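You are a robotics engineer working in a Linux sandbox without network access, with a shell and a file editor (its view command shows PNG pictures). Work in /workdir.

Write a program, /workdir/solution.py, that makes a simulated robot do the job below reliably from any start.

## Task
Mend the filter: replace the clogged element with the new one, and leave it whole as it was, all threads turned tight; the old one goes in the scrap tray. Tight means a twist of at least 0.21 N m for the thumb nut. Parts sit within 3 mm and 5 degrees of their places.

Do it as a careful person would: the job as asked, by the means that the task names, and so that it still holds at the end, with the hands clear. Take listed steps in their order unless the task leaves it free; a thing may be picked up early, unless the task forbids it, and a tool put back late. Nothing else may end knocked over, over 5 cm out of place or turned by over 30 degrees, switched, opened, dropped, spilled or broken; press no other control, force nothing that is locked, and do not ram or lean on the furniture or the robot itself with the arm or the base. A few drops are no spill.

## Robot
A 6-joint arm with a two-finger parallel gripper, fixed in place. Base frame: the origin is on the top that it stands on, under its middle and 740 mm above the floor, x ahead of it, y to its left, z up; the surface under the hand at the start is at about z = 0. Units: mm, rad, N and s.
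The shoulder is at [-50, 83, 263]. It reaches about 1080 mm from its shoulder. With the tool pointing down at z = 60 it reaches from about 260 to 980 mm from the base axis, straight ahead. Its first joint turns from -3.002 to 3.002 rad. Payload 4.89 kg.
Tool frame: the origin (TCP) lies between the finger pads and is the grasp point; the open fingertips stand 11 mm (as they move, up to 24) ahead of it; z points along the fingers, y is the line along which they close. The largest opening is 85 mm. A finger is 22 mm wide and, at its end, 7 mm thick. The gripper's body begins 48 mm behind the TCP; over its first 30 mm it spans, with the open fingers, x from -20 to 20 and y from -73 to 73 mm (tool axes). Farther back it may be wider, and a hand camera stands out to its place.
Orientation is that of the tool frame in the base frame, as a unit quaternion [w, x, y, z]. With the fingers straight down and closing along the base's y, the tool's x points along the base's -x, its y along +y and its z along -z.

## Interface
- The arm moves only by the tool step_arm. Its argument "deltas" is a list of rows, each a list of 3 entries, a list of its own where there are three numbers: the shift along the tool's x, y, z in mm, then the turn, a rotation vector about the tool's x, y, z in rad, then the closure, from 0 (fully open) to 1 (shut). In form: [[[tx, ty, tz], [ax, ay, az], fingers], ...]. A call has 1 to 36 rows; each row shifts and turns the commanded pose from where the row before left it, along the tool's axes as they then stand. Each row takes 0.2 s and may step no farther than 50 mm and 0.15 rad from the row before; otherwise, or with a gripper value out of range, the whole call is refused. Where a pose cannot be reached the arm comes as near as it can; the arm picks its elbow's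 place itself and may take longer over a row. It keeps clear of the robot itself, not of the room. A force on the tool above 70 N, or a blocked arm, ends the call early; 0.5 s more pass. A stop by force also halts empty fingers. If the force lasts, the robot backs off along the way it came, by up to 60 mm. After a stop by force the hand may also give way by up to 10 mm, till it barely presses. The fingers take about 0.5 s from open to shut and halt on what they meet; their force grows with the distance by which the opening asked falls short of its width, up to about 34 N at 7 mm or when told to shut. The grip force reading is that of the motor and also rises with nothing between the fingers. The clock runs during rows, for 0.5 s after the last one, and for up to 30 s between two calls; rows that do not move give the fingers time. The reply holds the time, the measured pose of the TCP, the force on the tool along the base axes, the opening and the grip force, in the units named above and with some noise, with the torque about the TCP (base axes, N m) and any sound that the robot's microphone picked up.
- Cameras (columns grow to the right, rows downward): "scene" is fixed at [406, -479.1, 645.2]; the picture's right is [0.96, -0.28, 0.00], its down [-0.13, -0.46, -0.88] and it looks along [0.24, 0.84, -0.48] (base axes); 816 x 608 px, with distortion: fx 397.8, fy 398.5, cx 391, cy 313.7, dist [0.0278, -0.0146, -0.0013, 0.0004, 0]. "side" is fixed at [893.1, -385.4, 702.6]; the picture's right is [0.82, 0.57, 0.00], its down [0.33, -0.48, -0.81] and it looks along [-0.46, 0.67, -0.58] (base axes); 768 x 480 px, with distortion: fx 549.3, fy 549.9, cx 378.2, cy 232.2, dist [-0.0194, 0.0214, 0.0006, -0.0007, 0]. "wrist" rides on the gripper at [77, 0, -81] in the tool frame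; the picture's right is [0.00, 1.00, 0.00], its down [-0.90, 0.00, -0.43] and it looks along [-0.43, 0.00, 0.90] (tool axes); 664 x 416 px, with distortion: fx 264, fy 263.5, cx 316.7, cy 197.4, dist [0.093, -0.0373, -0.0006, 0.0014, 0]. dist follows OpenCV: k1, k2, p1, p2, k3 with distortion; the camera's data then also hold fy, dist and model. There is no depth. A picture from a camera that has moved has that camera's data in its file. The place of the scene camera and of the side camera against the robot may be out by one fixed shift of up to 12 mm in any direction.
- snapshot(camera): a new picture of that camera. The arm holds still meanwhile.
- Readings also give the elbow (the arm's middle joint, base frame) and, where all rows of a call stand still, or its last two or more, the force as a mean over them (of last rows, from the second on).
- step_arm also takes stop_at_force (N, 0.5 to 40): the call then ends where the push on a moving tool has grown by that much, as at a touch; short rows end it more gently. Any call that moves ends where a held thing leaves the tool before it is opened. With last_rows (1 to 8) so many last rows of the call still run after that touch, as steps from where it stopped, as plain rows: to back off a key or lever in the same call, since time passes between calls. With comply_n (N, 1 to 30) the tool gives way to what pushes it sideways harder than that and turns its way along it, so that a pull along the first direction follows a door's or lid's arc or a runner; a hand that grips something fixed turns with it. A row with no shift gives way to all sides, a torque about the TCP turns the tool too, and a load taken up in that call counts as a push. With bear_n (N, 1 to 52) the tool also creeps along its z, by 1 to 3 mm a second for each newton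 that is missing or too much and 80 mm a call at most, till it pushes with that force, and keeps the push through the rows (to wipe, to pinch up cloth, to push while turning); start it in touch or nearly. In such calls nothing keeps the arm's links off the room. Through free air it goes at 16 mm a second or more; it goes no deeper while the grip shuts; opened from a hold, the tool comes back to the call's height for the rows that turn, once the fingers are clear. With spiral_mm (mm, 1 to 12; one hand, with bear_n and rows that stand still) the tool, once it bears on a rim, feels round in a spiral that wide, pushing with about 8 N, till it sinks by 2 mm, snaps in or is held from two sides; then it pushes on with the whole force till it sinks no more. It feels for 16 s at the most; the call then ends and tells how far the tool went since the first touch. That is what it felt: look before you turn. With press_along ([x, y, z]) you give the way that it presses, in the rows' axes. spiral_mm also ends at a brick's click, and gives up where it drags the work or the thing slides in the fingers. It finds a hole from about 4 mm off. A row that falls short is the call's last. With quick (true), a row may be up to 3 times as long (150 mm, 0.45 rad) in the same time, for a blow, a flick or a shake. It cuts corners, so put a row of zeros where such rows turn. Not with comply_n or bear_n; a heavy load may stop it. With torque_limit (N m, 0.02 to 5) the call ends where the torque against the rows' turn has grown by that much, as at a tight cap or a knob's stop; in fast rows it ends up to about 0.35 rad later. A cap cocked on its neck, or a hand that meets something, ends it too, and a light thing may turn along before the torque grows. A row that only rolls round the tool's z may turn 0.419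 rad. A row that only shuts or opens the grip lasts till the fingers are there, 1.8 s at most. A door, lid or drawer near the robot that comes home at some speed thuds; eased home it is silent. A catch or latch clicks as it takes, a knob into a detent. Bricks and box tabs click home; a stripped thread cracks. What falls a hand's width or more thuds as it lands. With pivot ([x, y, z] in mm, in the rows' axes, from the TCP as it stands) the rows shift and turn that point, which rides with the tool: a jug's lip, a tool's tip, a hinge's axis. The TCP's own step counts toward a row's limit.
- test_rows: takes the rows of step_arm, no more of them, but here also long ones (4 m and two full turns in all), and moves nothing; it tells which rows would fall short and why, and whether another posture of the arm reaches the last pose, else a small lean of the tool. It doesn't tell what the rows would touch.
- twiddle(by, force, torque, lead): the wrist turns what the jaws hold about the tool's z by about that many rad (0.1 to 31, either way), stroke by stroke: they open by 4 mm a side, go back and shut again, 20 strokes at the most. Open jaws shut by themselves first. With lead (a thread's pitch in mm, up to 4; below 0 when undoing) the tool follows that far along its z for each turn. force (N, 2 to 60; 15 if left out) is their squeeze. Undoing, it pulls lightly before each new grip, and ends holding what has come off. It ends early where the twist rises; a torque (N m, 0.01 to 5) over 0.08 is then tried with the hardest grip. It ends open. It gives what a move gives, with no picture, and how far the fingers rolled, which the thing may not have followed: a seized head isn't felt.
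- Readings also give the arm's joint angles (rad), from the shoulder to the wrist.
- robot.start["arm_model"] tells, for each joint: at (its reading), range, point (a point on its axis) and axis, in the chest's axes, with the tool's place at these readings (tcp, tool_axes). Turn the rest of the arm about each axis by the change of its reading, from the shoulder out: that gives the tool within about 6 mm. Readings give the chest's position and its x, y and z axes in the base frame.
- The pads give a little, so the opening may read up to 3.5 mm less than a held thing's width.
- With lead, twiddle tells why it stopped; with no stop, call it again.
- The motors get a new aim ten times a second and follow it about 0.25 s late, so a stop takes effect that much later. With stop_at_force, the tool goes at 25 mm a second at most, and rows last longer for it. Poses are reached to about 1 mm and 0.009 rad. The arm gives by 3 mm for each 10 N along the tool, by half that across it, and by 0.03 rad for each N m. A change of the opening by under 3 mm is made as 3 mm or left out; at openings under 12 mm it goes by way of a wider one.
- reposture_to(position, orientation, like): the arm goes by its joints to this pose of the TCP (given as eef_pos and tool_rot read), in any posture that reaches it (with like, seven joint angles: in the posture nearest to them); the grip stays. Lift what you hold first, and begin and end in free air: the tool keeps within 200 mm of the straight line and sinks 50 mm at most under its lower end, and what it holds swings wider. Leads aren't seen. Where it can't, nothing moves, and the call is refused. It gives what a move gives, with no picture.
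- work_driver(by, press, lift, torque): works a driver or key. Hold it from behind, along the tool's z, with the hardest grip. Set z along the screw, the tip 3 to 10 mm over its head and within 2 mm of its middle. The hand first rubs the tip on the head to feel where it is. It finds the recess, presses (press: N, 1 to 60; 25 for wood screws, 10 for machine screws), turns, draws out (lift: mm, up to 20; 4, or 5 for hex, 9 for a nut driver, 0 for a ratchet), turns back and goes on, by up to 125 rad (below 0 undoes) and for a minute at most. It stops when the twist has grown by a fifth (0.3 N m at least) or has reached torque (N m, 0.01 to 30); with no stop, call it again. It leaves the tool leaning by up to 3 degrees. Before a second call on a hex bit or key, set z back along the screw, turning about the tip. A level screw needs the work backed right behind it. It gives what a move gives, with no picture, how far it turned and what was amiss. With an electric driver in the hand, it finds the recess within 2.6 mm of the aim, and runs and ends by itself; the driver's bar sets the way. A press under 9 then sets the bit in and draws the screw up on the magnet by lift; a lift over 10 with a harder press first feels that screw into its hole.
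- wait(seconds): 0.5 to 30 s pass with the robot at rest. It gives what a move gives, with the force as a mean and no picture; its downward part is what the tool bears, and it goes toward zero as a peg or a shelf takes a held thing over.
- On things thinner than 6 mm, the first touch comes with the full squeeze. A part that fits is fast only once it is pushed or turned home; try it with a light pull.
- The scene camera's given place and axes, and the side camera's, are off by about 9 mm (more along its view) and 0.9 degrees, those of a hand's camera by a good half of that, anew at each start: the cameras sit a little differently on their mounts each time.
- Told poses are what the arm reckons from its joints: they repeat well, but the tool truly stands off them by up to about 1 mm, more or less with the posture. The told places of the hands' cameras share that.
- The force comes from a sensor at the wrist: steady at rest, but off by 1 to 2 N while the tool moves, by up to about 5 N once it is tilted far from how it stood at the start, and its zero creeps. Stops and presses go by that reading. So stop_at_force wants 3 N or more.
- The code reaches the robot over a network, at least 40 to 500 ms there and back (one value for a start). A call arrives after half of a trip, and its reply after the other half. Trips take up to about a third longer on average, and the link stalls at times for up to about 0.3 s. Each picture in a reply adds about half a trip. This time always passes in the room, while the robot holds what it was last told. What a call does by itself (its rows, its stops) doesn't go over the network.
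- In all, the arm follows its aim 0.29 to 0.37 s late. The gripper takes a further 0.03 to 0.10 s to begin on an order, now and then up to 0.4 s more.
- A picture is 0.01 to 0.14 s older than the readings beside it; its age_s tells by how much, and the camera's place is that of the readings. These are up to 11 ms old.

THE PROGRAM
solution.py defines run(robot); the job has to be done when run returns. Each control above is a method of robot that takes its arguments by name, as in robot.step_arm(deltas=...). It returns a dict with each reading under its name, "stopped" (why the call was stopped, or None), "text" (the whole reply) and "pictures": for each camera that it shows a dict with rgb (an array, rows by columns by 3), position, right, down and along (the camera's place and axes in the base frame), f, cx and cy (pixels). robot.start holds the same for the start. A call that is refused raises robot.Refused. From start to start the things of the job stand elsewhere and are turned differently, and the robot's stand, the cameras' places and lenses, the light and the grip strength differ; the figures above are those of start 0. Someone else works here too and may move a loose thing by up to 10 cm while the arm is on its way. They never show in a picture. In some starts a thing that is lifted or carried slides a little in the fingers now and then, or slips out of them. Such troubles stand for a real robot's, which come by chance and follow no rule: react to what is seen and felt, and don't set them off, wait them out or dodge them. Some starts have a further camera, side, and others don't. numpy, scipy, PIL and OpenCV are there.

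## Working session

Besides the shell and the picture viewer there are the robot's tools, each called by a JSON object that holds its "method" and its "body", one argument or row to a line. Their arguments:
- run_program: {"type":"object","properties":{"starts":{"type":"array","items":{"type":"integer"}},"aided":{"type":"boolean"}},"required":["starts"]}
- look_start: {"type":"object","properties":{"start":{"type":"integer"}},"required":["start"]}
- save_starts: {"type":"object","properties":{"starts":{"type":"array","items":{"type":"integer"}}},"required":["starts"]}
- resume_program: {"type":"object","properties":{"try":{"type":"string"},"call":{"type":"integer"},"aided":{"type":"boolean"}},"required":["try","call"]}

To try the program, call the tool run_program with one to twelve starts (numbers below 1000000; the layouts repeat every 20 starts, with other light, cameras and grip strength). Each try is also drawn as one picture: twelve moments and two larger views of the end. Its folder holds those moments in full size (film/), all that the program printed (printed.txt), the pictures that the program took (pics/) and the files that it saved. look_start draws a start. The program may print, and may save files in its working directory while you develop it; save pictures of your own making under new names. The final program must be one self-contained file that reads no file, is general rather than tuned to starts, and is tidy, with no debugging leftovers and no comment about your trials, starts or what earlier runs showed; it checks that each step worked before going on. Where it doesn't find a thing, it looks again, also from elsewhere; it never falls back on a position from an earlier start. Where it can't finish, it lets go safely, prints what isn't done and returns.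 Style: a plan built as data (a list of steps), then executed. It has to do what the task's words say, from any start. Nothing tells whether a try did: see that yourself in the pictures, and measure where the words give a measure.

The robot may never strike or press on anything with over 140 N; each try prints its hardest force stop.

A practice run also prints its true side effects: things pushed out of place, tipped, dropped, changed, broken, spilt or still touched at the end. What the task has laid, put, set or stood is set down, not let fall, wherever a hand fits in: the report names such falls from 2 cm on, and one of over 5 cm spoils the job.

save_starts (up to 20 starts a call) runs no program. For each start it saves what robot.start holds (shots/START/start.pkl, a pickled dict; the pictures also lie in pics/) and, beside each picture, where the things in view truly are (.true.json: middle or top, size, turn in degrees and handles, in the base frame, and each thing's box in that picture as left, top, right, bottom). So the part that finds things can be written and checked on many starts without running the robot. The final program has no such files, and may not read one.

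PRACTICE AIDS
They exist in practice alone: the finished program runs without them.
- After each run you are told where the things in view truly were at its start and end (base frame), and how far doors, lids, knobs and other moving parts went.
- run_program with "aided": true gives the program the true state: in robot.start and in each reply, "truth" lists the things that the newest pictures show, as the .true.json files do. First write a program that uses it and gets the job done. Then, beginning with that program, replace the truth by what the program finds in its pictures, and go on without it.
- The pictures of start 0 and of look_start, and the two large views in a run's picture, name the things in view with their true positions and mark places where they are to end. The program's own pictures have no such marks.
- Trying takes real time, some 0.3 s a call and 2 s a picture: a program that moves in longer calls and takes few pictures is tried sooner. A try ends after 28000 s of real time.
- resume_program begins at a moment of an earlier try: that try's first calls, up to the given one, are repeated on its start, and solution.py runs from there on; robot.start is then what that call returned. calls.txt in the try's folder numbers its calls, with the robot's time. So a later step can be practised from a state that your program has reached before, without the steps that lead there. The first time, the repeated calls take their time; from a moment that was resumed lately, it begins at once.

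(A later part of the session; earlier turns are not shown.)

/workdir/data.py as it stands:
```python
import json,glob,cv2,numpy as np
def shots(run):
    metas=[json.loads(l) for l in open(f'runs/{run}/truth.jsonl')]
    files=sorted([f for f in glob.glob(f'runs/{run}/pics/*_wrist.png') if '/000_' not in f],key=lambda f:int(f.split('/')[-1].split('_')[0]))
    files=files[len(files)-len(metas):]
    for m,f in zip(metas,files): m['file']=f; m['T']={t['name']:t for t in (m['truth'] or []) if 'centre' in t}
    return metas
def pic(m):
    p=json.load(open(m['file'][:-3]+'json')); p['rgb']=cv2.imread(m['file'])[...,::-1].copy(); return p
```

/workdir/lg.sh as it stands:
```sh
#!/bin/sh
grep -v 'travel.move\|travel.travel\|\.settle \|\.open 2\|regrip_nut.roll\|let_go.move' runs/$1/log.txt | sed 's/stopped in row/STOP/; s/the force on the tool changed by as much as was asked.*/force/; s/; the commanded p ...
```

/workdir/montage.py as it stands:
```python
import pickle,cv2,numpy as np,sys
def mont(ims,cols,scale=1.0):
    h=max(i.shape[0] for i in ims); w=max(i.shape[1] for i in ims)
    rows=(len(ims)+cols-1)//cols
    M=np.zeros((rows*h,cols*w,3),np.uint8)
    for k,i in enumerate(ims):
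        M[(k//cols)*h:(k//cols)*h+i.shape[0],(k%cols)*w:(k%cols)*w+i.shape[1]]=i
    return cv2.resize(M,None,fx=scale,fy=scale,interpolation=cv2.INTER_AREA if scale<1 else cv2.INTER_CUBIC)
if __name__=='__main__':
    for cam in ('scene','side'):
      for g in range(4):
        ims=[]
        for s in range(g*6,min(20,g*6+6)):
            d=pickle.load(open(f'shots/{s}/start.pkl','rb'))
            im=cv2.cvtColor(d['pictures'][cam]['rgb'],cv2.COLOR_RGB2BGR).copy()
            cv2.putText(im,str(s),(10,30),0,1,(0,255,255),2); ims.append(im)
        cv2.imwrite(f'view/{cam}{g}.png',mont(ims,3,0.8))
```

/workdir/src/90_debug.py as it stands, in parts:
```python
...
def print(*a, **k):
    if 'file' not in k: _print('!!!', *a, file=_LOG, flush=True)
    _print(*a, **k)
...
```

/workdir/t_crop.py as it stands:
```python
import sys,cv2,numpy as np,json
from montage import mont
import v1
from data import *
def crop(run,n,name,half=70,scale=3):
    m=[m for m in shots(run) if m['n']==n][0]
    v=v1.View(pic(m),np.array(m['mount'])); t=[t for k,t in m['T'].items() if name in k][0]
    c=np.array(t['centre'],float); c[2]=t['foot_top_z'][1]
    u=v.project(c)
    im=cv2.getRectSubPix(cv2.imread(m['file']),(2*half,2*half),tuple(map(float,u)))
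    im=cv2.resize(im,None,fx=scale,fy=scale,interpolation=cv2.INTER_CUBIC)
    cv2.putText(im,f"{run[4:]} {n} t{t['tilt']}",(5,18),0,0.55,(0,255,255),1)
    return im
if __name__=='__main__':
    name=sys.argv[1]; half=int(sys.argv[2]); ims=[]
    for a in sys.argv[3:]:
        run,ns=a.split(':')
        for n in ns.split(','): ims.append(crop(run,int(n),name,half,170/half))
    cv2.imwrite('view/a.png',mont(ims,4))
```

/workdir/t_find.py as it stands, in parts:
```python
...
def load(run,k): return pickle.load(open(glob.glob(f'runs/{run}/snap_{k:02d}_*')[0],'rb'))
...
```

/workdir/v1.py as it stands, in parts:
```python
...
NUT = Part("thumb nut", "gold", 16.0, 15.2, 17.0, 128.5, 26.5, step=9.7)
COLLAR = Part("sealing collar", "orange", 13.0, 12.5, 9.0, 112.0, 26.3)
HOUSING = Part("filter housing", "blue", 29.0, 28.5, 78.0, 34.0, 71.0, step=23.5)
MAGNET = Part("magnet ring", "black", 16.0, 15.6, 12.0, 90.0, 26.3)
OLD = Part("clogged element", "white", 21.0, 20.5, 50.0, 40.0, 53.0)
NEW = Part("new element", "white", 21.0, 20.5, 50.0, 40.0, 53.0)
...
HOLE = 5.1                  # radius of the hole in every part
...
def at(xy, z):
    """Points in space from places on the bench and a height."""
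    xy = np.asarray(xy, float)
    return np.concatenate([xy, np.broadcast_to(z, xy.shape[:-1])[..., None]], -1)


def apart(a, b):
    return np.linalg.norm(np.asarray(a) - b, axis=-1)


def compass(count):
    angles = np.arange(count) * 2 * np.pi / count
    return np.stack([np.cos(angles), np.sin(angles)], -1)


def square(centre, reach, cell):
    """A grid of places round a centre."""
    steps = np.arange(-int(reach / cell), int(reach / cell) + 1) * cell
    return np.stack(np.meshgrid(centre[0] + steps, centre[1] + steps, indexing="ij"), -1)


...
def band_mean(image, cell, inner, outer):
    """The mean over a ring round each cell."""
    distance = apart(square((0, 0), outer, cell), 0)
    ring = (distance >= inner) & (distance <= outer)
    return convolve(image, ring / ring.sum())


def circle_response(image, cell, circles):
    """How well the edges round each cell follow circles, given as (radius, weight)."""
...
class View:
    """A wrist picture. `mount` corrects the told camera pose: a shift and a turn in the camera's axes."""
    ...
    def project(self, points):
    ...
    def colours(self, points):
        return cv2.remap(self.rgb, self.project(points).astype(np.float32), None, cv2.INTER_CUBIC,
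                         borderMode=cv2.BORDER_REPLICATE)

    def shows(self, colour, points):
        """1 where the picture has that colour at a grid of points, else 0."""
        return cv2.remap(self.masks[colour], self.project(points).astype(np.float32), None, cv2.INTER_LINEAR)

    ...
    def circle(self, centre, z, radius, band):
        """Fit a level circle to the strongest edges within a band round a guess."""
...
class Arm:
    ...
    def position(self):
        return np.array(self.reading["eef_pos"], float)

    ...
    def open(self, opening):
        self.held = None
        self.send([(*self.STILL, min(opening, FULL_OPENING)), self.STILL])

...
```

{"method": "run_program", "body": {
  "starts": [132,130,131,133,134,135,136,137,139,145,152,158],
  "aided": true
}}

```text
start 132: the program ran to its end; ended at 638 s after 373 calls; force stops 0; side effects: none; picture: runs/021_start132/film.png
truly, at the start (base frame, mm): new element middle [484.0, 415.0, 25.0], turned 149.0 degrees; filter housing middle [500.0, 240.0, 73.0], turned 0.0 degrees; sealing collar middle [500.0, 240.0, 116.0], turned 0.0 degrees; thumb nut middle [500.0, 240.0, 129.0], turned 0.0 degrees; scrap tray top [750.0, 350.0, 4.0], turned 180.0 degrees; leaflet middle [508.0, 568.0, 133.0], turned 1.0 degrees
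truly, at the end (base frame, mm): new element middle [499.0, 239.0, 65.0], turned 81.0 degrees; filter housing middle [500.0, 240.0, 73.0], turned 0.0 degrees; sealing collar middle [500.0, 240.0, 116.0], turned 0.0 degrees; thumb nut middle [500.0, 240.0, 129.0], turned 179.0 degrees; clogged element middle [751.0, 351.0, 29.0], turned 7.0 degrees; scrap tray top [750.0, 350.0, 4.0], turned 180.0 degrees; scrap tray middle [750.0, 350.0, 15.0], turned 0.0 degrees; leaflet middle [508.0, 568.0, 133.0], turned 1.0 degrees; torch middle [880.0, 65.0, 22.0], turned -13.0 degrees
Setback: the magnet ring slipped out of the fingers; trying again.
The nut took a twist of 0.31 N m.
The filter is whole again with the new element, and the old one is in the scrap tray.

start 130: the program ran to its end; ended at 710 s after 433 calls; force stops 0; side effects: none; picture: runs/021_start130/film.png
truly, at the start (base frame, mm): new element middle [658.0, 164.0, 25.0], turned 72.0 degrees; filter housing middle [550.0, 190.0, 73.0], turned 0.0 degrees; sealing collar middle [550.0, 190.0, 116.0], turned 0.0 degrees; thumb nut middle [550.0, 190.0, 129.0], turned 0.0 degrees; scrap tray top [800.0, 300.0, 4.0], turned 180.0 degrees; torch middle [930.0, 15.0, 22.0], turned -13.0 degrees
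truly, at the end (base frame, mm): new element middle [550.0, 190.0, 65.0], turned 55.0 degrees; filter housing middle [550.0, 191.0, 73.0], turned 84.0 degrees; sealing collar middle [550.0, 190.0, 116.0], turned 0.0 degrees; thumb nut middle [550.0, 190.0, 129.0], turned 133.0 degrees; clogged element middle [800.0, 299.0, 29.0], turned 5.0 degrees; scrap tray top [800.0, 300.0, 4.0], turned -180.0 degrees; scrap tray middle [800.0, 300.0, 15.0], turned 0.0 degrees; leaflet middle [485.0, 353.0, 133.0], turned 3.0 degrees; torch middle [930.0, 15.0, 22.0], turned -13.0 degrees
Setback: the filter housing slipped out of the fingers; trying again.
The nut took a twist of 0.30 N m.
The filter is whole again with the new element, and the old one is in the scrap tray.

start 131: the program ran to its end; ended at 771 s after 382 calls; force stops 0; side effects: none; picture: runs/021_start131/film.png
truly, at the start (base frame, mm): new element middle [821.0, 113.0, 25.0], turned -61.0 degrees; filter housing middle [500.0, 90.0, 73.0], turned 0.0 degrees; sealing collar middle [500.0, 90.0, 116.0], turned 0.0 degrees; thumb nut middle [500.0, 90.0, 129.0], turned 0.0 degrees; scrap tray top [626.0, 109.0, 4.0], turned 92.0 degrees; scrap tray middle [626.0, 109.0, 15.0], turned -88.0 degrees
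truly, at the end (base frame, mm): new element middle [501.0, 90.0, 65.0], turned -61.0 degrees; filter housing middle [500.0, 89.0, 73.0], turned 0.0 degrees; sealing collar middle [500.0, 90.0, 116.0], turned 0.0 degrees; thumb nut middle [500.0, 90.0, 129.0], turned 144.0 degrees; clogged element middle [626.0, 110.0, 29.0], turned 0.0 degrees; scrap tray top [626.0, 109.0, 4.0], turned 92.0 degrees; scrap tray middle [626.0, 109.0, 15.0], turned -88.0 degrees; leaflet middle [439.0, 361.0, 133.0], turned 17.0 degrees; torch middle [880.0, -85.0, 22.0], turned -13.0 degrees
Setback: the filter housing is no longer where it was; trying again.
The nut took a twist of 0.31 N m.
The filter is whole again with the new element, and the old one is in the scrap tray.

start 133: the program ran to its end; ended at 440 s after 273 calls; force stops 0; side effects: none; picture: runs/021_start133/film.png
truly, at the start (base frame, mm): new element middle [783.0, 172.0, 25.0], turned -99.0 degrees; filter housing middle [550.0, 190.0, 73.0], turned 0.0 degrees; sealing collar middle [550.0, 190.0, 116.0], turned 0.0 degrees; thumb nut middle [550.0, 190.0, 129.0], turned 0.0 degrees; scrap tray top [800.0, 300.0, 4.0], turned 180.0 degrees
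truly, at the end (base frame, mm): new element middle [548.0, -37.0, 25.0], turned -101.0 degrees; magnet ring middle [402.0, 206.0, 6.0], turned 0.0 degrees; filter housing middle [454.0, 94.0, 39.0], turned 0.0 degrees; sealing collar middle [658.0, 111.0, 5.0], turned 0.0 degrees; thumb nut middle [552.0, 58.0, 9.0], turned -153.0 degrees; clogged element middle [799.0, 302.0, 29.0], turned 0.0 degrees; scrap tray top [800.0, 300.0, 4.0], turned 180.0 degrees
Setback: the new element isn't well between the fingers; trying again.
Setback: the new element isn't well between the fingers; trying again.
Setback: the new element isn't well between the fingers; trying again.
Setback: the new element isn't well between the fingers; trying again.
Setback: the new element isn't well between the fingers; trying again.
Setback: the new element isn't well between the fingers; giving up.
Stopped because it failed too often. Not done: fit (new element), fit (magnet ring), fit (filter housing), fit (sealing collar), fit (thumb nut), screw_down (thumb nut), tighten (thumb nut), inspect (thumb nut).

start 134: the program ran to its end; ended at 662 s after 353 calls; force stops 0; side effects: none; picture: runs/021_start134/film.png
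truly, at the start (base frame, mm): new element middle [637.0, -37.0, 25.0], turned 138.0 degrees; filter housing middle [500.0, 140.0, 73.0], turned 0.0 degrees; sealing collar middle [500.0, 140.0, 116.0], turned 0.0 degrees; thumb nut middle [500.0, 140.0, 129.0], turned 0.0 degrees; scrap tray top [750.0, 250.0, 4.0], turned 180.0 degrees
truly, at the end (base frame, mm): new element middle [500.0, 140.0, 65.0], turned 138.0 degrees; filter housing middle [500.0, 140.0, 73.0], turned 0.0 degrees; sealing collar middle [501.0, 140.0, 116.0], turned 0.0 degrees; thumb nut middle [500.0, 140.0, 129.0], turned 140.0 degrees; clogged element middle [750.0, 250.0, 29.0], turned 0.0 degrees; scrap tray top [750.0, 250.0, 4.0], turned 180.0 degrees; scrap tray middle [750.0, 250.0, 15.0], turned 0.0 degrees; torch middle [880.0, -35.0, 22.0], turned -13.0 degrees; leaflet middle [405.0, 402.0, 133.0], turned 18.0 degrees
The nut took a twist of 0.30 N m.
The filter is whole again with the new element, and the old one is in the scrap tray.

start 135: the program ran to its end; ended at 593 s after 355 calls; force stops 0; side effects: none; picture: runs/021_start135/film.png
truly, at the start (base frame, mm): new element middle [652.0, 152.0, 25.0], turned -40.0 degrees; filter housing middle [500.0, 90.0, 73.0], turned 0.0 degrees; sealing collar middle [500.0, 90.0, 116.0], turned 0.0 degrees; thumb nut middle [500.0, 90.0, 129.0], turned 0.0 degrees; scrap tray top [778.0, 96.0, 4.0], turned -123.0 degrees
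truly, at the end (base frame, mm): new element middle [500.0, 90.0, 65.0], turned -40.0 degrees; filter housing middle [500.0, 90.0, 73.0], turned 1.0 degrees; sealing collar middle [501.0, 90.0, 116.0], turned -56.0 degrees; thumb nut middle [500.0, 90.0, 129.0], turned -162.0 degrees; clogged element middle [777.0, 96.0, 29.0], turned 0.0 degrees; scrap tray top [778.0, 96.0, 4.0], turned -123.0 degrees; scrap tray middle [778.0, 96.0, 15.0], turned 57.0 degrees; torch middle [880.0, -85.0, 22.0], turned -13.0 degrees
Setback: the filter housing slipped out of the fingers; trying again.
The nut took a twist of 0.30 N m.
The filter is whole again with the new element, and the old one is in the scrap tray.

start 136: the program ran to its end; ended at 950 s after 492 calls; force stops 0; side effects: none; picture: runs/021_start136/film.png
truly, at the start (base frame, mm): new element middle [734.0, 260.0, 25.0], turned -54.0 degrees; filter housing middle [550.0, 240.0, 73.0], turned 0.0 degrees; sealing collar middle [550.0, 240.0, 116.0], turned 0.0 degrees; thumb nut middle [550.0, 240.0, 129.0], turned 0.0 degrees; scrap tray top [875.0, 221.0, 4.0], turned 133.0 degrees
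truly, at the end (base frame, mm): new element middle [550.0, 240.0, 65.0], turned -54.0 degrees; filter housing middle [551.0, 240.0, 73.0], turned 83.0 degrees; sealing collar middle [550.0, 240.0, 116.0], turned -11.0 degrees; thumb nut middle [550.0, 240.0, 129.0], turned -172.0 degrees; clogged element middle [875.0, 222.0, 29.0], turned -20.0 degrees; scrap tray top [875.0, 221.0, 4.0], turned 134.0 degrees; scrap tray middle [875.0, 221.0, 15.0], turned -46.0 degrees; torch middle [930.0, 65.0, 22.0], turned -13.0 degrees
Setback: the sealing collar slipped out of the fingers; trying again.
Setback: the sealing collar slipped out of the fingers; trying again.
Setback: the magnet ring slipped out of the fingers; trying again.
Setback: the clogged element slipped out of the fingers; trying again.
Setback: the filter housing slipped out of the fingers; trying again.
The nut took a twist of 0.31 N m.
The filter is whole again with the new element, and the old one is in the scrap tray.

start 137: the program ran to its end; ended at 715 s after 399 calls; force stops 0; side effects: none; picture: runs/021_start137/film.png
truly, at the start (base frame, mm): new element middle [605.0, 269.0, 25.0], turned 156.0 degrees; filter housing middle [550.0, 190.0, 73.0], turned 0.0 degrees; sealing collar middle [550.0, 190.0, 116.0], turned 0.0 degrees; thumb nut middle [550.0, 190.0, 129.0], turned 0.0 degrees; scrap tray top [840.0, 194.0, 4.0], turned -66.0 degrees
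truly, at the end (base frame, mm): new element middle [551.0, 190.0, 65.0], turned 155.0 degrees; filter housing middle [550.0, 190.0, 73.0], turned 0.0 degrees; sealing collar middle [550.0, 190.0, 116.0], turned 60.0 degrees; thumb nut middle [550.0, 190.0, 129.0], turned 127.0 degrees; clogged element middle [839.0, 195.0, 29.0], turned 0.0 degrees; scrap tray top [840.0, 194.0, 4.0], turned -66.0 degrees; scrap tray middle [840.0, 194.0, 15.0], turned 114.0 degrees; torch middle [930.0, 15.0, 22.0], turned -13.0 degrees; leaflet middle [623.0, 511.0, 133.0], turned 9.0 degrees
Setback: the thumb nut slipped out of the fingers; trying again.
Setback: the sealing collar slipped out of the fingers; trying again.
The nut took a twist of 0.32 N m.
The filter is whole again with the new element, and the old one is in the scrap tray.

start 139: the program ran to its end; ended at 598 s after 363 calls; force stops 0; side effects: none; picture: runs/021_start139/film.png
truly, at the start (base frame, mm): new element middle [871.0, 156.0, 25.0], turned 44.0 degrees; filter housing middle [550.0, 90.0, 73.0], turned 0.0 degrees; sealing collar middle [550.0, 90.0, 116.0], turned 0.0 degrees; thumb nut middle [550.0, 90.0, 129.0], turned 0.0 degrees; scrap tray top [724.0, 154.0, 4.0], turned 166.0 degrees
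truly, at the end (base frame, mm): new element middle [550.0, 90.0, 65.0], turned 44.0 degrees; filter housing middle [550.0, 89.0, 73.0], turned 0.0 degrees; sealing collar middle [550.0, 90.0, 116.0], turned 0.0 degrees; thumb nut middle [550.0, 90.0, 129.0], turned -164.0 degrees; clogged element middle [725.0, 154.0, 29.0], turned 0.0 degrees; scrap tray top [724.0, 154.0, 4.0], turned 166.0 degrees; scrap tray middle [724.0, 154.0, 15.0], turned -14.0 degrees; leaflet middle [462.0, 370.0, 133.0], turned -8.0 degrees; torch middle [930.0, -85.0, 22.0], turned -13.0 degrees
The nut took a twist of 0.31 N m.
The filter is whole again with the new element, and the old one is in the scrap tray.

start 145: the program ran to its end; ended at 625 s after 374 calls; force stops 0; side effects: none; picture: runs/021_start145/film.png
truly, at the start (base frame, mm): new element middle [749.0, 74.0, 25.0], turned 84.0 degrees; filter housing middle [550.0, 140.0, 73.0], turned 0.0 degrees; sealing collar middle [550.0, 140.0, 116.0], turned 0.0 degrees; thumb nut middle [550.0, 140.0, 129.0], turned 0.0 degrees; scrap tray top [800.0, 250.0, 4.0], turned 180.0 degrees; leaflet middle [485.0, 407.0, 133.0], turned 16.0 degrees
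truly, at the end (base frame, mm): new element middle [550.0, 139.0, 65.0], turned 83.0 degrees; filter housing middle [550.0, 140.0, 73.0], turned 0.0 degrees; sealing collar middle [550.0, 140.0, 116.0], turned 8.0 degrees; thumb nut middle [550.0, 140.0, 129.0], turned -167.0 degrees; clogged element middle [799.0, 248.0, 29.0], turned 0.0 degrees; scrap tray top [800.0, 250.0, 4.0], turned 180.0 degrees; scrap tray middle [800.0, 250.0, 15.0], turned 0.0 degrees; leaflet middle [485.0, 407.0, 133.0], turned 16.0 degrees; torch middle [930.0, -35.0, 22.0], turned -13.0 degrees
Setback: the sealing collar slipped out of the fingers; trying again.
The nut took a twist of 0.32 N m.
The filter is whole again with the new element, and the old one is in the scrap tray.

start 152: the program ran to its end; ended at 343 s after 213 calls; force stops 0; side effects: none; picture: runs/021_start152/film.png
truly, at the start (base frame, mm): new element middle [484.0, 415.0, 25.0], turned 149.0 degrees; filter housing middle [500.0, 240.0, 73.0], turned 0.0 degrees; sealing collar middle [500.0, 240.0, 116.0], turned 0.0 degrees; thumb nut middle [500.0, 240.0, 129.0], turned 0.0 degrees; scrap tray top [750.0, 350.0, 4.0], turned 180.0 degrees; leaflet middle [508.0, 568.0, 133.0], turned 1.0 degrees
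truly, at the end (base frame, mm): new element middle [484.0, 415.0, 25.0], turned 149.0 degrees; magnet ring middle [580.0, 347.0, 6.0], turned 0.0 degrees; filter housing middle [392.0, 320.0, 39.0], turned 0.0 degrees; sealing collar middle [608.0, 160.0, 5.0], turned 0.0 degrees; thumb nut middle [500.0, 108.0, 9.0], turned -161.0 degrees; clogged element middle [500.0, 239.0, 65.0], turned 0.0 degrees; scrap tray top [750.0, 350.0, 4.0], turned 180.0 degrees; leaflet middle [508.0, 568.0, 133.0], turned 1.0 degrees; scrap tray middle [750.0, 350.0, 15.0], turned 0.0 degrees
Setback: the clogged element isn't well between the fingers; trying again.
Setback: the clogged element isn't well between the fingers; trying again.
Setback: the clogged element isn't well between the fingers; trying again.
Setback: the clogged element isn't well between the fingers; trying again.
Setback: the clogged element isn't well between the fingers; trying again.
Setback: the clogged element isn't well between the fingers; giving up.
Stopped because it failed too often. Not done: scrap (clogged element), fit (new element), fit (magnet ring), fit (filter housing), fit (sealing collar), fit (thumb nut), screw_down (thumb nut), tighten (thumb nut), inspect (thumb nut).

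start 158: the program ran to its end; ended at 573 s after 362 calls; force stops 0; side effects: none; picture: runs/021_start158/film.png
truly, at the start (base frame, mm): new element middle [759.0, 94.0, 25.0], turned 143.0 degrees; filter housing middle [450.0, 90.0, 73.0], turned 0.0 degrees; sealing collar middle [450.0, 90.0, 116.0], turned 0.0 degrees; thumb nut middle [450.0, 90.0, 129.0], turned 0.0 degrees; scrap tray top [630.0, -13.0, 4.0], turned -82.0 degrees; scrap tray middle [630.0, -13.0, 15.0], turned 98.0 degrees
truly, at the end (base frame, mm): new element middle [451.0, 90.0, 65.0], turned 143.0 degrees; filter housing middle [450.0, 90.0, 73.0], turned 0.0 degrees; sealing collar middle [450.0, 90.0, 116.0], turned 0.0 degrees; thumb nut middle [450.0, 90.0, 129.0], turned 145.0 degrees; clogged element middle [630.0, -12.0, 29.0], turned 0.0 degrees; scrap tray top [630.0, -13.0, 4.0], turned -82.0 degrees; scrap tray middle [630.0, -13.0, 15.0], turned 98.0 degrees; torch middle [830.0, -85.0, 22.0], turned -13.0 degrees; leaflet middle [512.0, 261.0, 133.0], turned 0.0 degrees
The nut took a twist of 0.29 N m.
The filter is whole again with the new element, and the old one is in the scrap tray.
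```

```bash
cd /workdir; for r in 133 152; do echo == $r; grep -B7 '!!! Setback' runs/021_start$r/log.txt | grep -v let_go | cut -c1-330 | sed 's/; the commanded pose is now the measured one//; s/array//g; s/np.float64//g; s/the force on the tool changed by as much as was asked.*/force/; s/T \[.*\] w/w/' | cut -c1-200 | head -20; done; python3 - <<'E'
from data import *
from montage import mont
ims=[]
for r in ('021_start133','021_start152'):
    ms=[m for m in shots(r) if m['held'] and 'element' in m['held']]
    for m in ms[:1]+ms[-1:]: print(m['n'],m['file']); ims.append(cv2.imread(m['file']))
cv2.imwrite('view/a.png',mont(ims,2))
E
```

```text
== 133
196 t 341.1 fit.take.pick_up.grasp.close_on.feel 13 {'stop_at_force': 5.0} p [548.5, -35.6, 52.3] F [-0.2, -0.2, 0.0] w 64.0 j6 -0.349 
197 t 343.6 fit.take.pick_up.grasp.close_on.grasp 7  p [548.5, -35.6, 52.3] F [-0.12, -0.14, 0.17] w 41.1 j6 -0.349 
198 t 343.6 SNAP fit.take.pick_up.grasp.look ('HELD', ([-0.5,  0.6,  0.7]), 'tilt', 0)
       measure ['new element', (50.0), ([548.5, -35.6])] -> None
       held_across ['new element'] -> None
!!! Setback: the new element isn't well between the fingers; trying again.
--
210 t 359.1 fit.take.pick_up.grasp.close_on.feel 13 {'stop_at_force': 5.0} p [548.6, -35.8, 51.8] F [0.0, 0.2, 0.1] w 64.0 j6 -0.349 
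211 t 361.5 fit.take.pick_up.grasp.close_on.grasp 7  p [548.6, -35.8, 51.9] F [0.23, 0.3, 0.16] w 41.1 j6 -0.349 
212 t 361.5 SNAP fit.take.pick_up.grasp.look ('HELD', ([-0.6, -0.2,  1.1]), 'tilt', 0)
       measure ['new element', (50.0), ([548.6, -35.8])] -> None
       held_across ['new element'] -> None
!!! Setback: the new element isn't well between the fingers; trying again.
--
224 t 377.2 fit.take.pick_up.grasp.close_on.feel 13 {'stop_at_force': 5.0} p [548.6, -36.2, 51.2] F [0.3, -0.5, -0.4] w 64.0 j6 -0.351 
225 t 379.8 fit.take.pick_up.grasp.close_on.grasp 7  p [548.6, -36.2, 51.2] F [0.11, -0.45, -0.16] w 41.1 j6 -0.351 
226 t 379.8 SNAP fit.take.pick_up.grasp.look ('HELD', ([-0.6,  0.2,  1.8]), 'tilt', 0)
       measure ['new element', (50.0), ([548.6, -36.2])] -> None
       held_across ['new element'] -> None
!!! Setback: the new element isn't well between the fingers; trying again.
== 152
147 t 253.9 scrap.take.grasp.close_on.feel 6 {'stop_at_force': 5.0} p [500.2, 238.7, 93.1] F [-0.4, 0.0, 0.7] w 64.1 j6 0.225 
148 t 256.2 scrap.take.grasp.close_on.grasp 7  p [500.2, 238.7, 93.2] F [-0.47, -0.04, 0.93] w 42.1 j6 0.225 
149 t 256.2 SNAP scrap.take.grasp.look ('HELD', ([-0.2,  0.3, -0.2]), 'tilt', 0)
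       measure ['clogged element', (90.0), ([500.2, 238.7])] -> None
       held_across ['clogged element'] -> None
!!! Setback: the clogged element isn't well between the fingers; trying again.
--
159 t 269.8 scrap.take.grasp.close_on.feel 6 {'stop_at_force': 5.0} p [500.5, 238.9, 92.7] F [-0.2, 0.3, 0.7] w 64.4 j6 0.225 
160 t 272.1 scrap.take.grasp.close_on.grasp 7  p [500.4, 238.9, 92.8] F [-0.42, 0.06, 0.76] w 42.1 j6 0.225 
161 t 272.1 SNAP scrap.take.grasp.look ('HELD', ([-0.4,  1.1,  0.2]), 'tilt', 0)
       measure ['clogged element', (90.0), ([500.4, 238.9])] -> None
       held_across ['clogged element'] -> None
!!! Setback: the clogged element isn't well between the fingers; trying again.
--
171 t 286.2 scrap.take.grasp.close_on.feel 6 {'stop_at_force': 5.0} p [500.6, 238.1, 92.5] F [-0.6, 0.0, 0.3] w 64.4 j6 0.223 
172 t 289.2 scrap.take.grasp.close_on.grasp 7  p [500.5, 238.1, 92.6] F [-0.43, -0.32, 0.52] w 42.1 j6 0.223 
173 t 289.2 SNAP scrap.take.grasp.look ('HELD', ([-0.5,  0.9,  0.4]), 'tilt', 0)
       measure ['clogged element', (90.0), ([500.5, 238.1])] -> None
       held_across ['clogged element'] -> None
!!! Setback: the clogged element isn't well between the fingers; trying again.
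152 runs/021_start133/pics/184_wrist.png
270 runs/021_start133/pics/311_wrist.png
149 runs/021_start152/pics/180_wrist.png
210 runs/021_start152/pics/246_wrist.png
```

View /workdir/view/a.png

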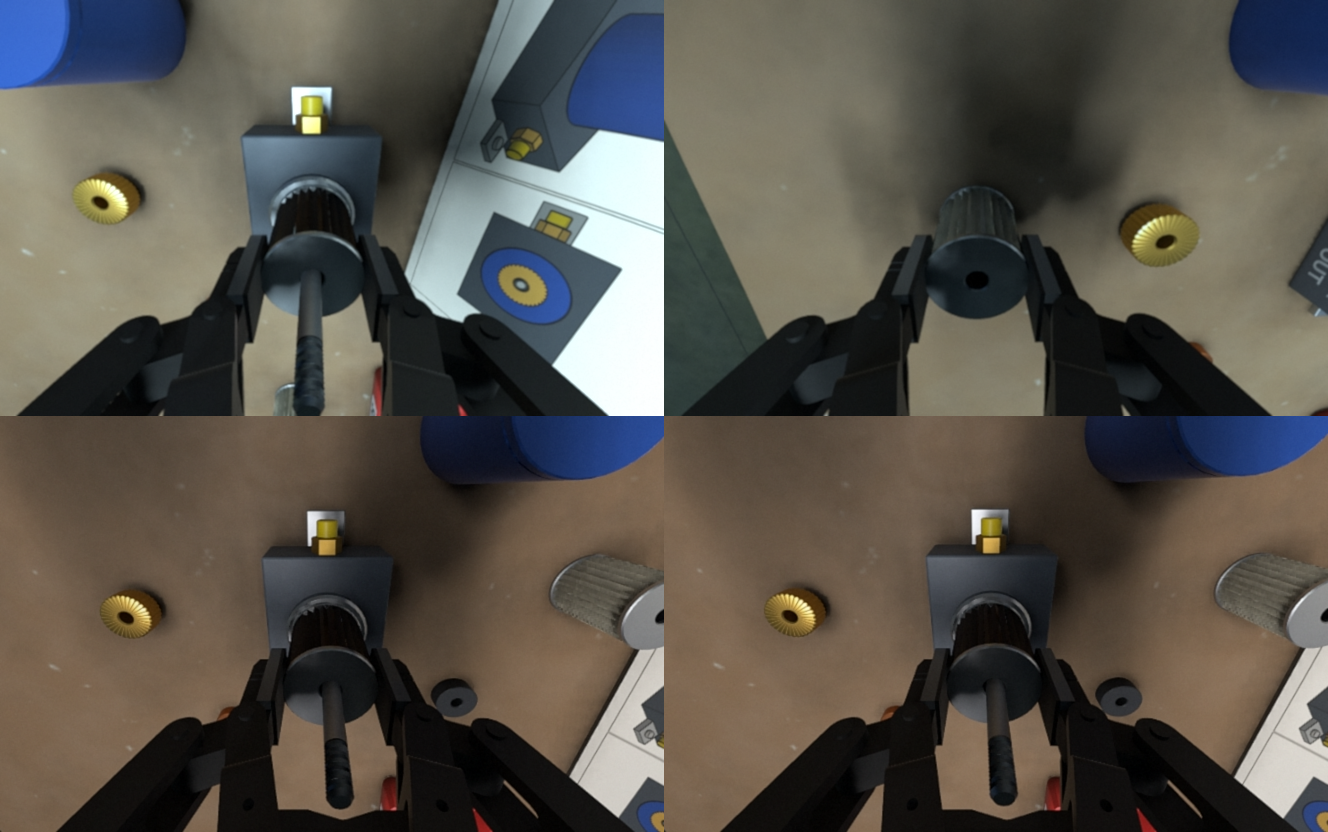

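```bash
cd /workdir; cat > t_marg.py <<'E'
import sys,glob,os,pickle,numpy as np,v1
from v1 import *
from data import *
from multiprocessing import Pool
PARTS=[NUT,COLLAR,HOUSING,MAGNET,OLD,NEW]
def ctx(w):
    for k in ('slide','sits_on_stud','examine','in_tray','locate_tray','search','survey','gauge'):
        if k in w: return k
    return w.split('.')[-2]
def do(run):
    out=[]
    try: ms=shots(run)
    except Exception as e: return out
    if not ms: return out
    final=np.array(ms[-1]['mount'])
    for m in ms:
        c=ctx(m['who']); eef=np.array(m['eef']); v=None
        if c in('gauge','locate_tray'): continue
        if c=='grasp': c='held' if m['held'] else 'pregrasp'
        pos=np.array(json.load(open(m['file'][:-3]+'json'))['position'])
        tops={p:m['T'][p.name] for p in PARTS if p.name in m['T'] and (m['T'][p.name]['tilt']<3)}
        if c in('held','slide','pregrasp','sits_on_stud','park'):
            k=[p for p,t in tops.items() if apart(t['centre'][:2],eef[:2])<8]
            k=[max(k,key=lambda p:tops[p]['foot_top_z'][1])] if k else []
        elif c=='examine': k=[p for p,t in tops.items() if apart(t['centre'][:2],pos[:2])<15]
        elif c=='in_tray': k=[p for p in tops if p is OLD and tops[p]['foot_top_z'][0]<10]
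        elif c=='search': k=[p for p,t in tops.items() if apart(t['centre'][:2],eef[:2])<15 and t['foot_top_z'][0]<5]
        elif c=='survey': k=[p for p in tops if p in(NUT,NEW)]
        else: k=[]
        for part in k:
            v=v or View(pic(m),final if c!='survey' else np.zeros(6))
            t=tops[part]; z=t['foot_top_z'][1]; centre=np.array(t['centre'][:2],float)
            u=v.project(at(centre,z))
            if not(30<u[0]<634 and 30<u[1]<386): continue
            reach=6 if c!='survey' else 20
            pixel = (v.position[2] - z) / v.picture["f"]; cell = float(np.clip(0.7 * pixel, 0.5, 1.2))
            grid = square(centre, reach + part.radius + 16, cell); points = at(grid, z)
            image = cv2.GaussianBlur(v.colours(points), (0, 0), 0.8)
            shape = circle_response(image, cell, [(part.rim, 0.67), (HOLE, 0.33)])
            col=band_mean(v.shows(part.colour, points), cell, HOLE + 2, part.rim - 1)
            i=np.unravel_index(np.argmax(shape*(apart(grid,centre)<reach)),shape.shape)
            rim=v.circle(grid[i],z,part.rim,2.0); rim=v.circle(rim.centre,z,part.rim,2.0)
            d=dict(run=run,n=m['n'],ctx=c,part=part.name,shape=shape[i],col=col[i],sup=rim.support,r=rim.radius/part.rim,off=apart(pos[:2],centre),err=apart(rim.centre,centre))
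            if part in(OLD,NEW) and c=='held':
                facing=(v.position[:2]-centre)/apart(v.position[:2],centre)
                pl=at(np.tile(centre+facing*NEW.rim,(20,1)),z-50+np.linspace(0.3,0.8,20)*50); d['dark']=v.shows('dark',pl[None]).mean()
            out.append(d)
    return out
if __name__=='__main__':
    runs=[os.path.basename(r) for r in sorted(glob.glob('runs/01[3589]_*')+glob.glob('runs/0[2-9]*'))]
    with Pool(2) as P: R=sum(P.map(do,runs),[])
    pickle.dump(R,open('marg.pkl','wb'))
    np.set_printoptions(precision=2,suppress=True,linewidth=200)
    for c in sorted({d['ctx'] for d in R}):
        for p in PARTS:
            ds=[d for d in R if d['ctx']==c and d['part']==p.name]
            if c=='survey':
                best={}
                for d in ds:
                    s=d['shape']*min(d['col']/0.6,1)
                    if s>best.get(d['run'],(-1,))[0]: best[d['run']]=(s,d)
                ds=[b[1] for b in best.values()]
            if ds: print(f'{c:13}{p.name:16}{len(ds):4}',*[f"{k} {np.sort([d[k] for d in ds])[:3]}" for k in('shape','col','sup')],'r',np.percentile([d['r'] for d in ds],[0,100]), *(['dark',np.percentile([d['dark'] for d in ds],[0,5,50,95,100])] if 'dark' in ds[0] else []))
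E
time python3 t_marg.py
```

```text
examine      thumb nut         39 shape [0.47 0.5  0.5 ] col [0.77 0.87 0.89] sup [0.99 0.99 0.99] r [0.98 1.  ]
examine      sealing collar    37 shape [0.58 0.58 0.59] col [0.09 0.15 0.27] sup [1. 1. 1.] r [0.98 1.01]
examine      filter housing    54 shape [0.62 0.62 0.63] col [1. 1. 1.] sup [0.94 0.98 0.98] r [0.99 1.01]
examine      magnet ring       40 shape [0.47 0.48 0.49] col [1. 1. 1.] sup [0.66 0.68 0.73] r [0.99 1.06]
examine      clogged element    1 shape [0.7] col [1.] sup [1.] r [1.01 1.01]
examine      new element       47 shape [0.54 0.55 0.55] col [0.1  0.45 0.53] sup [1. 1. 1.] r [1.   1.01]
held         thumb nut         31 shape [0.23 0.24 0.24] col [0.61 0.95 0.97] sup [0.5  0.56 0.56] r [0.99 1.03]
held         sealing collar    76 shape [0.22 0.23 0.23] col [0.7  0.73 0.75] sup [0.59 0.62 0.62] r [0.98 1.04]
held         filter housing    80 shape [0.2  0.23 0.23] col [0.77 0.79 0.83] sup [0.58 0.6  0.61] r [0.98 1.01]
held         magnet ring       80 shape [0.16 0.16 0.16] col [0.82 0.87 0.88] sup [0.58 0.59 0.59] r [0.98 1.02]
held         clogged element   45 shape [0.18 0.18 0.2 ] col [0.36 0.37 0.37] sup [0.48 0.49 0.5 ] r [0.99 1.03] dark [1. 1. 1. 1. 1.]
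held         new element       43 shape [0.32 0.32 0.32] col [0.15 0.16 0.16] sup [0.61 0.64 0.66] r [0.98 1.02] dark [0.   0.   0.   0.   0.05]
in_tray      clogged element  126 shape [0.67 0.68 0.68] col [0.99 1.   1.  ] sup [0.99 1.   1.  ] r [1.   1.02]
park         thumb nut         57 shape [0.48 0.48 0.48] col [0.84 0.96 0.97] sup [0.86 0.88 0.92] r [0.97 1.  ]
park         sealing collar    56 shape [0.59 0.6  0.6 ] col [0.52 0.62 0.77] sup [1. 1. 1.] r [0.99 1.02]
park         filter housing    56 shape [0.57 0.58 0.59] col [1. 1. 1.] sup [0.82 0.83 0.86] r [1.   1.01]
park         magnet ring       56 shape [0.47 0.5  0.5 ] col [1. 1. 1.] sup [0.76 0.77 0.77] r [1.01 1.08]
pregrasp     thumb nut         27 shape [0.3  0.32 0.34] col [0.99 1.   1.  ] sup [0.69 0.74 0.76] r [0.98 1.02]
pregrasp     sealing collar    35 shape [0.49 0.5  0.5 ] col [0.89 1.   1.  ] sup [0.91 0.97 0.97] r [0.99 1.02]
pregrasp     filter housing    40 shape [0.46 0.47 0.47] col [1. 1. 1.] sup [0.71 0.73 0.76] r [1.   1.01]
pregrasp     magnet ring       40 shape [0.39 0.4  0.43] col [1. 1. 1.] sup [0.67 0.68 0.77] r [1.01 1.03]
pregrasp     clogged element    1 shape [0.67] col [1.] sup [0.99] r [1.01 1.01]
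pregrasp     new element       47 shape [0.39 0.4  0.41] col [0.87 0.9  0.91] sup [0.8 0.8 0.8] r [0.98 1.01]
search       thumb nut         43 shape [0.58 0.58 0.58] col [0.78 0.82 0.85] sup [0.93 0.93 0.93] r [0.97 0.99]
search       sealing collar    39 shape [0.61 0.64 0.64] col [0.  0.  0.1] sup [1. 1. 1.] r [0.99 1.02]
search       filter housing    59 shape [0.71 0.71 0.72] col [1. 1. 1.] sup [0.94 0.96 0.96] r [0.99 1.02]
search       magnet ring       41 shape [0.54 0.54 0.55] col [0.99 1.   1.  ] sup [0.76 0.79 0.79] r [1.   1.09]
search       new element       52 shape [0.64 0.67 0.68] col [0.22 0.44 0.93] sup [1. 1. 1.] r [1.   1.03]
sits_on_stud thumb nut          5 shape [0.42 0.42 0.43] col [1. 1. 1.] sup [0.7  0.71 0.72] r [1.01 1.03]
sits_on_stud sealing collar   107 shape [0.18 0.45 0.45] col [0.04 0.81 0.81] sup [0.32 0.89 0.89] r [0.98 1.02]
sits_on_stud filter housing   110 shape [0.38 0.41 0.42] col [0.76 0.96 0.96] sup [0.79 0.8  0.8 ] r [1.   1.01]
sits_on_stud magnet ring      116 shape [0.22 0.23 0.23] col [0.97 0.98 0.98] sup [0.51 0.52 0.52] r [1.   1.07]
sits_on_stud clogged element   65 shape [0.38 0.38 0.39] col [1. 1. 1.] sup [0.86 0.86 0.87] r [1.   1.01]
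sits_on_stud new element       50 shape [0.38 0.38 0.38] col [1. 1. 1.] sup [0.88 0.89 0.89] r [0.99 1.01]
slide        thumb nut         80 shape [0.17 0.2  0.21] col [0.94 0.96 0.97] sup [0.46 0.47 0.53] r [0.97 1.03]
slide        sealing collar    87 shape [0.24 0.25 0.26] col [0.72 0.85 0.89] sup [0.66 0.68 0.68] r [0.97 1.03]
slide        filter housing    87 shape [0.25 0.32 0.32] col [0.75 0.84 0.85] sup [0.58 0.61 0.62] r [0.98 1.02]
slide        magnet ring       88 shape [0.21 0.25 0.26] col [0.9  0.93 0.94] sup [0.63 0.64 0.66] r [0.98 1.02]
slide        clogged element   43 shape [0.32 0.34 0.35] col [0.15 0.23 0.34] sup [0.57 0.58 0.59] r [0.98 1.04]
slide        new element       39 shape [0.29 0.29 0.3 ] col [0.38 0.41 0.43] sup [0.62 0.62 0.63] r [0.98 1.01]
survey       thumb nut         60 shape [0.51 0.52 0.52] col [0.69 0.73 0.81] sup [0.86 0.88 0.89] r [0.96 1.07]
survey       new element       60 shape [0.52 0.52 0.59] col [1. 1. 1.] sup [0.89 0.94 0.97] r [0.98 1.05]
real	1m3.487s
user	1m41.757s
sys	0m16.454s
```

```bash
cd /workdir; cat > t_worst.py <<'E'
import pickle,sys
from t_crop import *
R=pickle.load(open('marg.pkl','rb')); ims=[]
def add(ctxs,part,key,n,half):
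    seen=set()
    for d in sorted([d for d in R if d['ctx'] in ctxs and d['part']==part],key=lambda d:d[key]):
        if d['run'] in seen: continue
        seen.add(d['run']); im=crop(d['run'],d['n'],part,half,130/half); cv2.putText(im,f"{d['ctx']} {key} {d[key]:.2f}",(5,250),0,0.55,(0,255,255),1); ims.append(im)
        m=[m for m in shots(d['run']) if m['n']==d['n']][0]; v=v1.View(pic(m),np.array(m['mount'])); t=m['T'][part]
        P=[p for p in (v1.NUT,v1.COLLAR,v1.MAGNET,v1.NEW,v1.OLD) if p.name==part][0]
        c=np.median(v.colours(v1.at(np.array(t['centre'][:2])+v1.compass(24)*(P.rim+5)/2,t['foot_top_z'][1])[None])[0],0)
        print(d['run'],d['n'],d['ctx'],part,round(d[key],2),c.round(),np.median(v.rgb[:240,150:510].reshape(-1,3),0))
        if len(seen)==n: break
add(('search','examine'),'sealing collar','col',5,40)
add(('search','examine'),'new element','col',5,50)
add(('sits_on_stud',),'sealing collar','col',1,60)
add(('held',),'magnet ring','shape',2,60)
add(('slide',),'thumb nut','shape',1,60)
add(('sits_on_stud',),'magnet ring','shape',1,60)
cv2.imwrite('view/a.png',mont(ims,5))
E
python3 t_worst.py
```

```text
020_start124 257 search sealing collar 0.0 [255. 214. 145.] [160. 137. 115.]
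021_start130 320 search sealing collar 0.0 [255. 228. 171.] [137. 123. 108.]
020_start127 246 examine sealing collar 0.09 [255. 225. 166.] [125. 105.  86.]
015_start16 259 search sealing collar 0.1 [255. 220. 163.] [134. 121. 105.]
020_start120 246 search sealing collar 0.15 [229. 183. 128.] [113.  95.  76.]
021_start133 170 examine new element 0.1 [255. 255. 255.] [109. 101.  90.]
018_start4 176 examine new element 1.0 [241. 244. 243.] [93. 80. 65.]
019_start109 175 search new element 1.0 [224. 242. 252.] [120. 111.  96.]
020_start123 175 search new element 1.0 [255. 255. 255.] [127. 109.  87.]
020_start127 169 examine new element 1.0 [246. 247. 249.] [109.  92.  75.]
018_start19 476 sits_on_stud sealing collar 0.04 [199. 168.  72.] [108.  90.  68.]
019_start103 132 held magnet ring 0.16 [14. 15. 18.] [76. 68. 58.]
020_start121 136 held magnet ring 0.16 [ 7. 10. 10.] [85. 74. 63.]
019_start103 403 slide thumb nut 0.17 [26. 20.  7.] [81. 70. 59.]
019_start111 365 sits_on_stud magnet ring 0.22 [42. 49. 57.] [79. 74. 69.]
```

View /workdir/view/a.png

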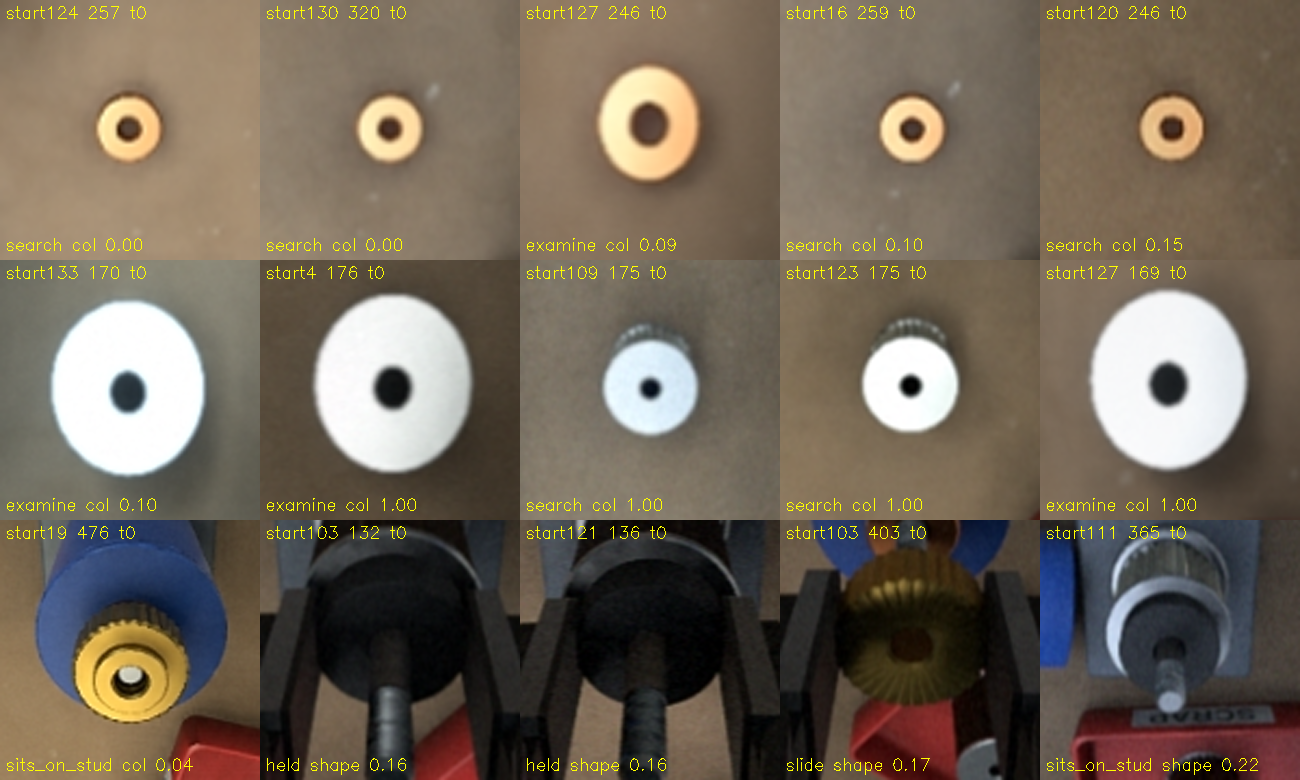

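```bash
cd /workdir; cat > t_shape.py <<'E'
import pickle,numpy as np
from v1 import *
from data import *
from multiprocessing import Pool
R=pickle.load(open('marg.pkl','rb')); PARTS={p.name:p for p in [NUT,COLLAR,HOUSING,MAGNET,OLD,NEW]}
sel=[]
for c in('held','slide','sits_on_stud'):
    for p in PARTS: sel+=sorted([d for d in R if d['ctx']==c and d['part']==p],key=lambda d:d['shape'])[:14]
def do(d):
    ms=shots(d['run']); m=[m for m in ms if m['n']==d['n']][0]; v=View(pic(m),np.array(ms[-1]['mount'])); part=PARTS[d['part']]
    t=m['T'][part.name]; z=t['foot_top_z'][1]; centre=np.array(t['centre'][:2],float); reach=12; cell=0.5
    grid = square(centre, reach + part.radius + 16, cell); c=v.colours(at(grid, z)).clip(0); out=[]
    for f in (c,16*np.sqrt(c),60*np.log(c+8)):
        shape = circle_response(cv2.GaussianBlur(f.astype(np.float32), (0, 0), 0.8), cell, [(part.rim, 0.67), (HOLE, 0.33)]); r=apart(grid,centre)
        out+=[shape[r<2.5].max(),shape[(r>4)&(r<12)].max()]
    return out
with Pool(2) as P: O=np.array(P.map(do,sel))
np.set_printoptions(precision=2,suppress=True,linewidth=200)
for c in('held','slide','sits_on_stud'):
    for p in PARTS:
        k=[i for i,d in enumerate(sel) if d['ctx']==c and d['part']==p]
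        if k: print(f'{c:13}{p:16}',*[f'| true {O[k,j].min():.2f} false {O[k,j+1].max():.2f} ratio {(O[k,j]/O[k,j+1]).min():.2f}' for j in(0,2,4)])
E
time python3 t_shape.py
```

```text
held         thumb nut        | true 0.23 false 0.18 ratio 1.28 | true 0.24 false 0.19 ratio 1.40 | true 0.25 false 0.19 ratio 1.44
held         sealing collar   | true 0.22 false 0.20 ratio 1.21 | true 0.23 false 0.20 ratio 1.23 | true 0.23 false 0.20 ratio 1.21
held         filter housing   | true 0.20 false 0.15 ratio 1.69 | true 0.20 false 0.15 ratio 1.68 | true 0.20 false 0.15 ratio 1.66
held         magnet ring      | true 0.16 false 0.16 ratio 1.18 | true 0.17 false 0.18 ratio 1.18 | true 0.17 false 0.17 ratio 1.23
held         clogged element  | true 0.18 false 0.16 ratio 1.38 | true 0.17 false 0.15 ratio 1.40 | true 0.17 false 0.15 ratio 1.40
held         new element      | true 0.32 false 0.16 ratio 2.25 | true 0.32 false 0.16 ratio 2.17 | true 0.31 false 0.15 ratio 2.17
slide        thumb nut        | true 0.17 false 0.14 ratio 1.44 | true 0.16 false 0.14 ratio 1.56 | true 0.16 false 0.13 ratio 1.54
slide        sealing collar   | true 0.24 false 0.18 ratio 1.58 | true 0.25 false 0.19 ratio 1.60 | true 0.24 false 0.19 ratio 1.57
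slide        filter housing   | true 0.25 false 0.28 ratio 1.18 | true 0.25 false 0.28 ratio 1.14 | true 0.24 false 0.28 ratio 1.11
slide        magnet ring      | true 0.21 false 0.17 ratio 1.80 | true 0.22 false 0.18 ratio 1.60 | true 0.22 false 0.18 ratio 1.54
slide        clogged element  | true 0.32 false 0.23 ratio 1.83 | true 0.31 false 0.25 ratio 1.63 | true 0.31 false 0.25 ratio 1.58
slide        new element      | true 0.29 false 0.20 ratio 1.96 | true 0.28 false 0.21 ratio 1.85 | true 0.28 false 0.21 ratio 1.79
sits_on_stud thumb nut        | true 0.42 false 0.21 ratio 2.08 | true 0.39 false 0.20 ratio 2.01 | true 0.36 false 0.19 ratio 1.95
sits_on_stud sealing collar   | true 0.12 false 0.29 ratio 0.40 | true 0.12 false 0.28 ratio 0.44 | true 0.12 false 0.27 ratio 0.45
sits_on_stud filter housing   | true 0.38 false 0.19 ratio 2.06 | true 0.37 false 0.19 ratio 2.11 | true 0.36 false 0.18 ratio 2.23
sits_on_stud magnet ring      | true 0.22 false 0.22 ratio 1.12 | true 0.23 false 0.23 ratio 1.22 | true 0.23 false 0.22 ratio 1.27
sits_on_stud clogged element  | true 0.38 false 0.22 ratio 1.84 | true 0.37 false 0.21 ratio 1.89 | true 0.34 false 0.19 ratio 1.95
sits_on_stud new element      | true 0.38 false 0.17 ratio 2.31 | true 0.37 false 0.17 ratio 2.29 | true 0.36 false 0.16 ratio 2.27
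real	0m9.018s
user	0m16.054s
sys	0m1.446s
```

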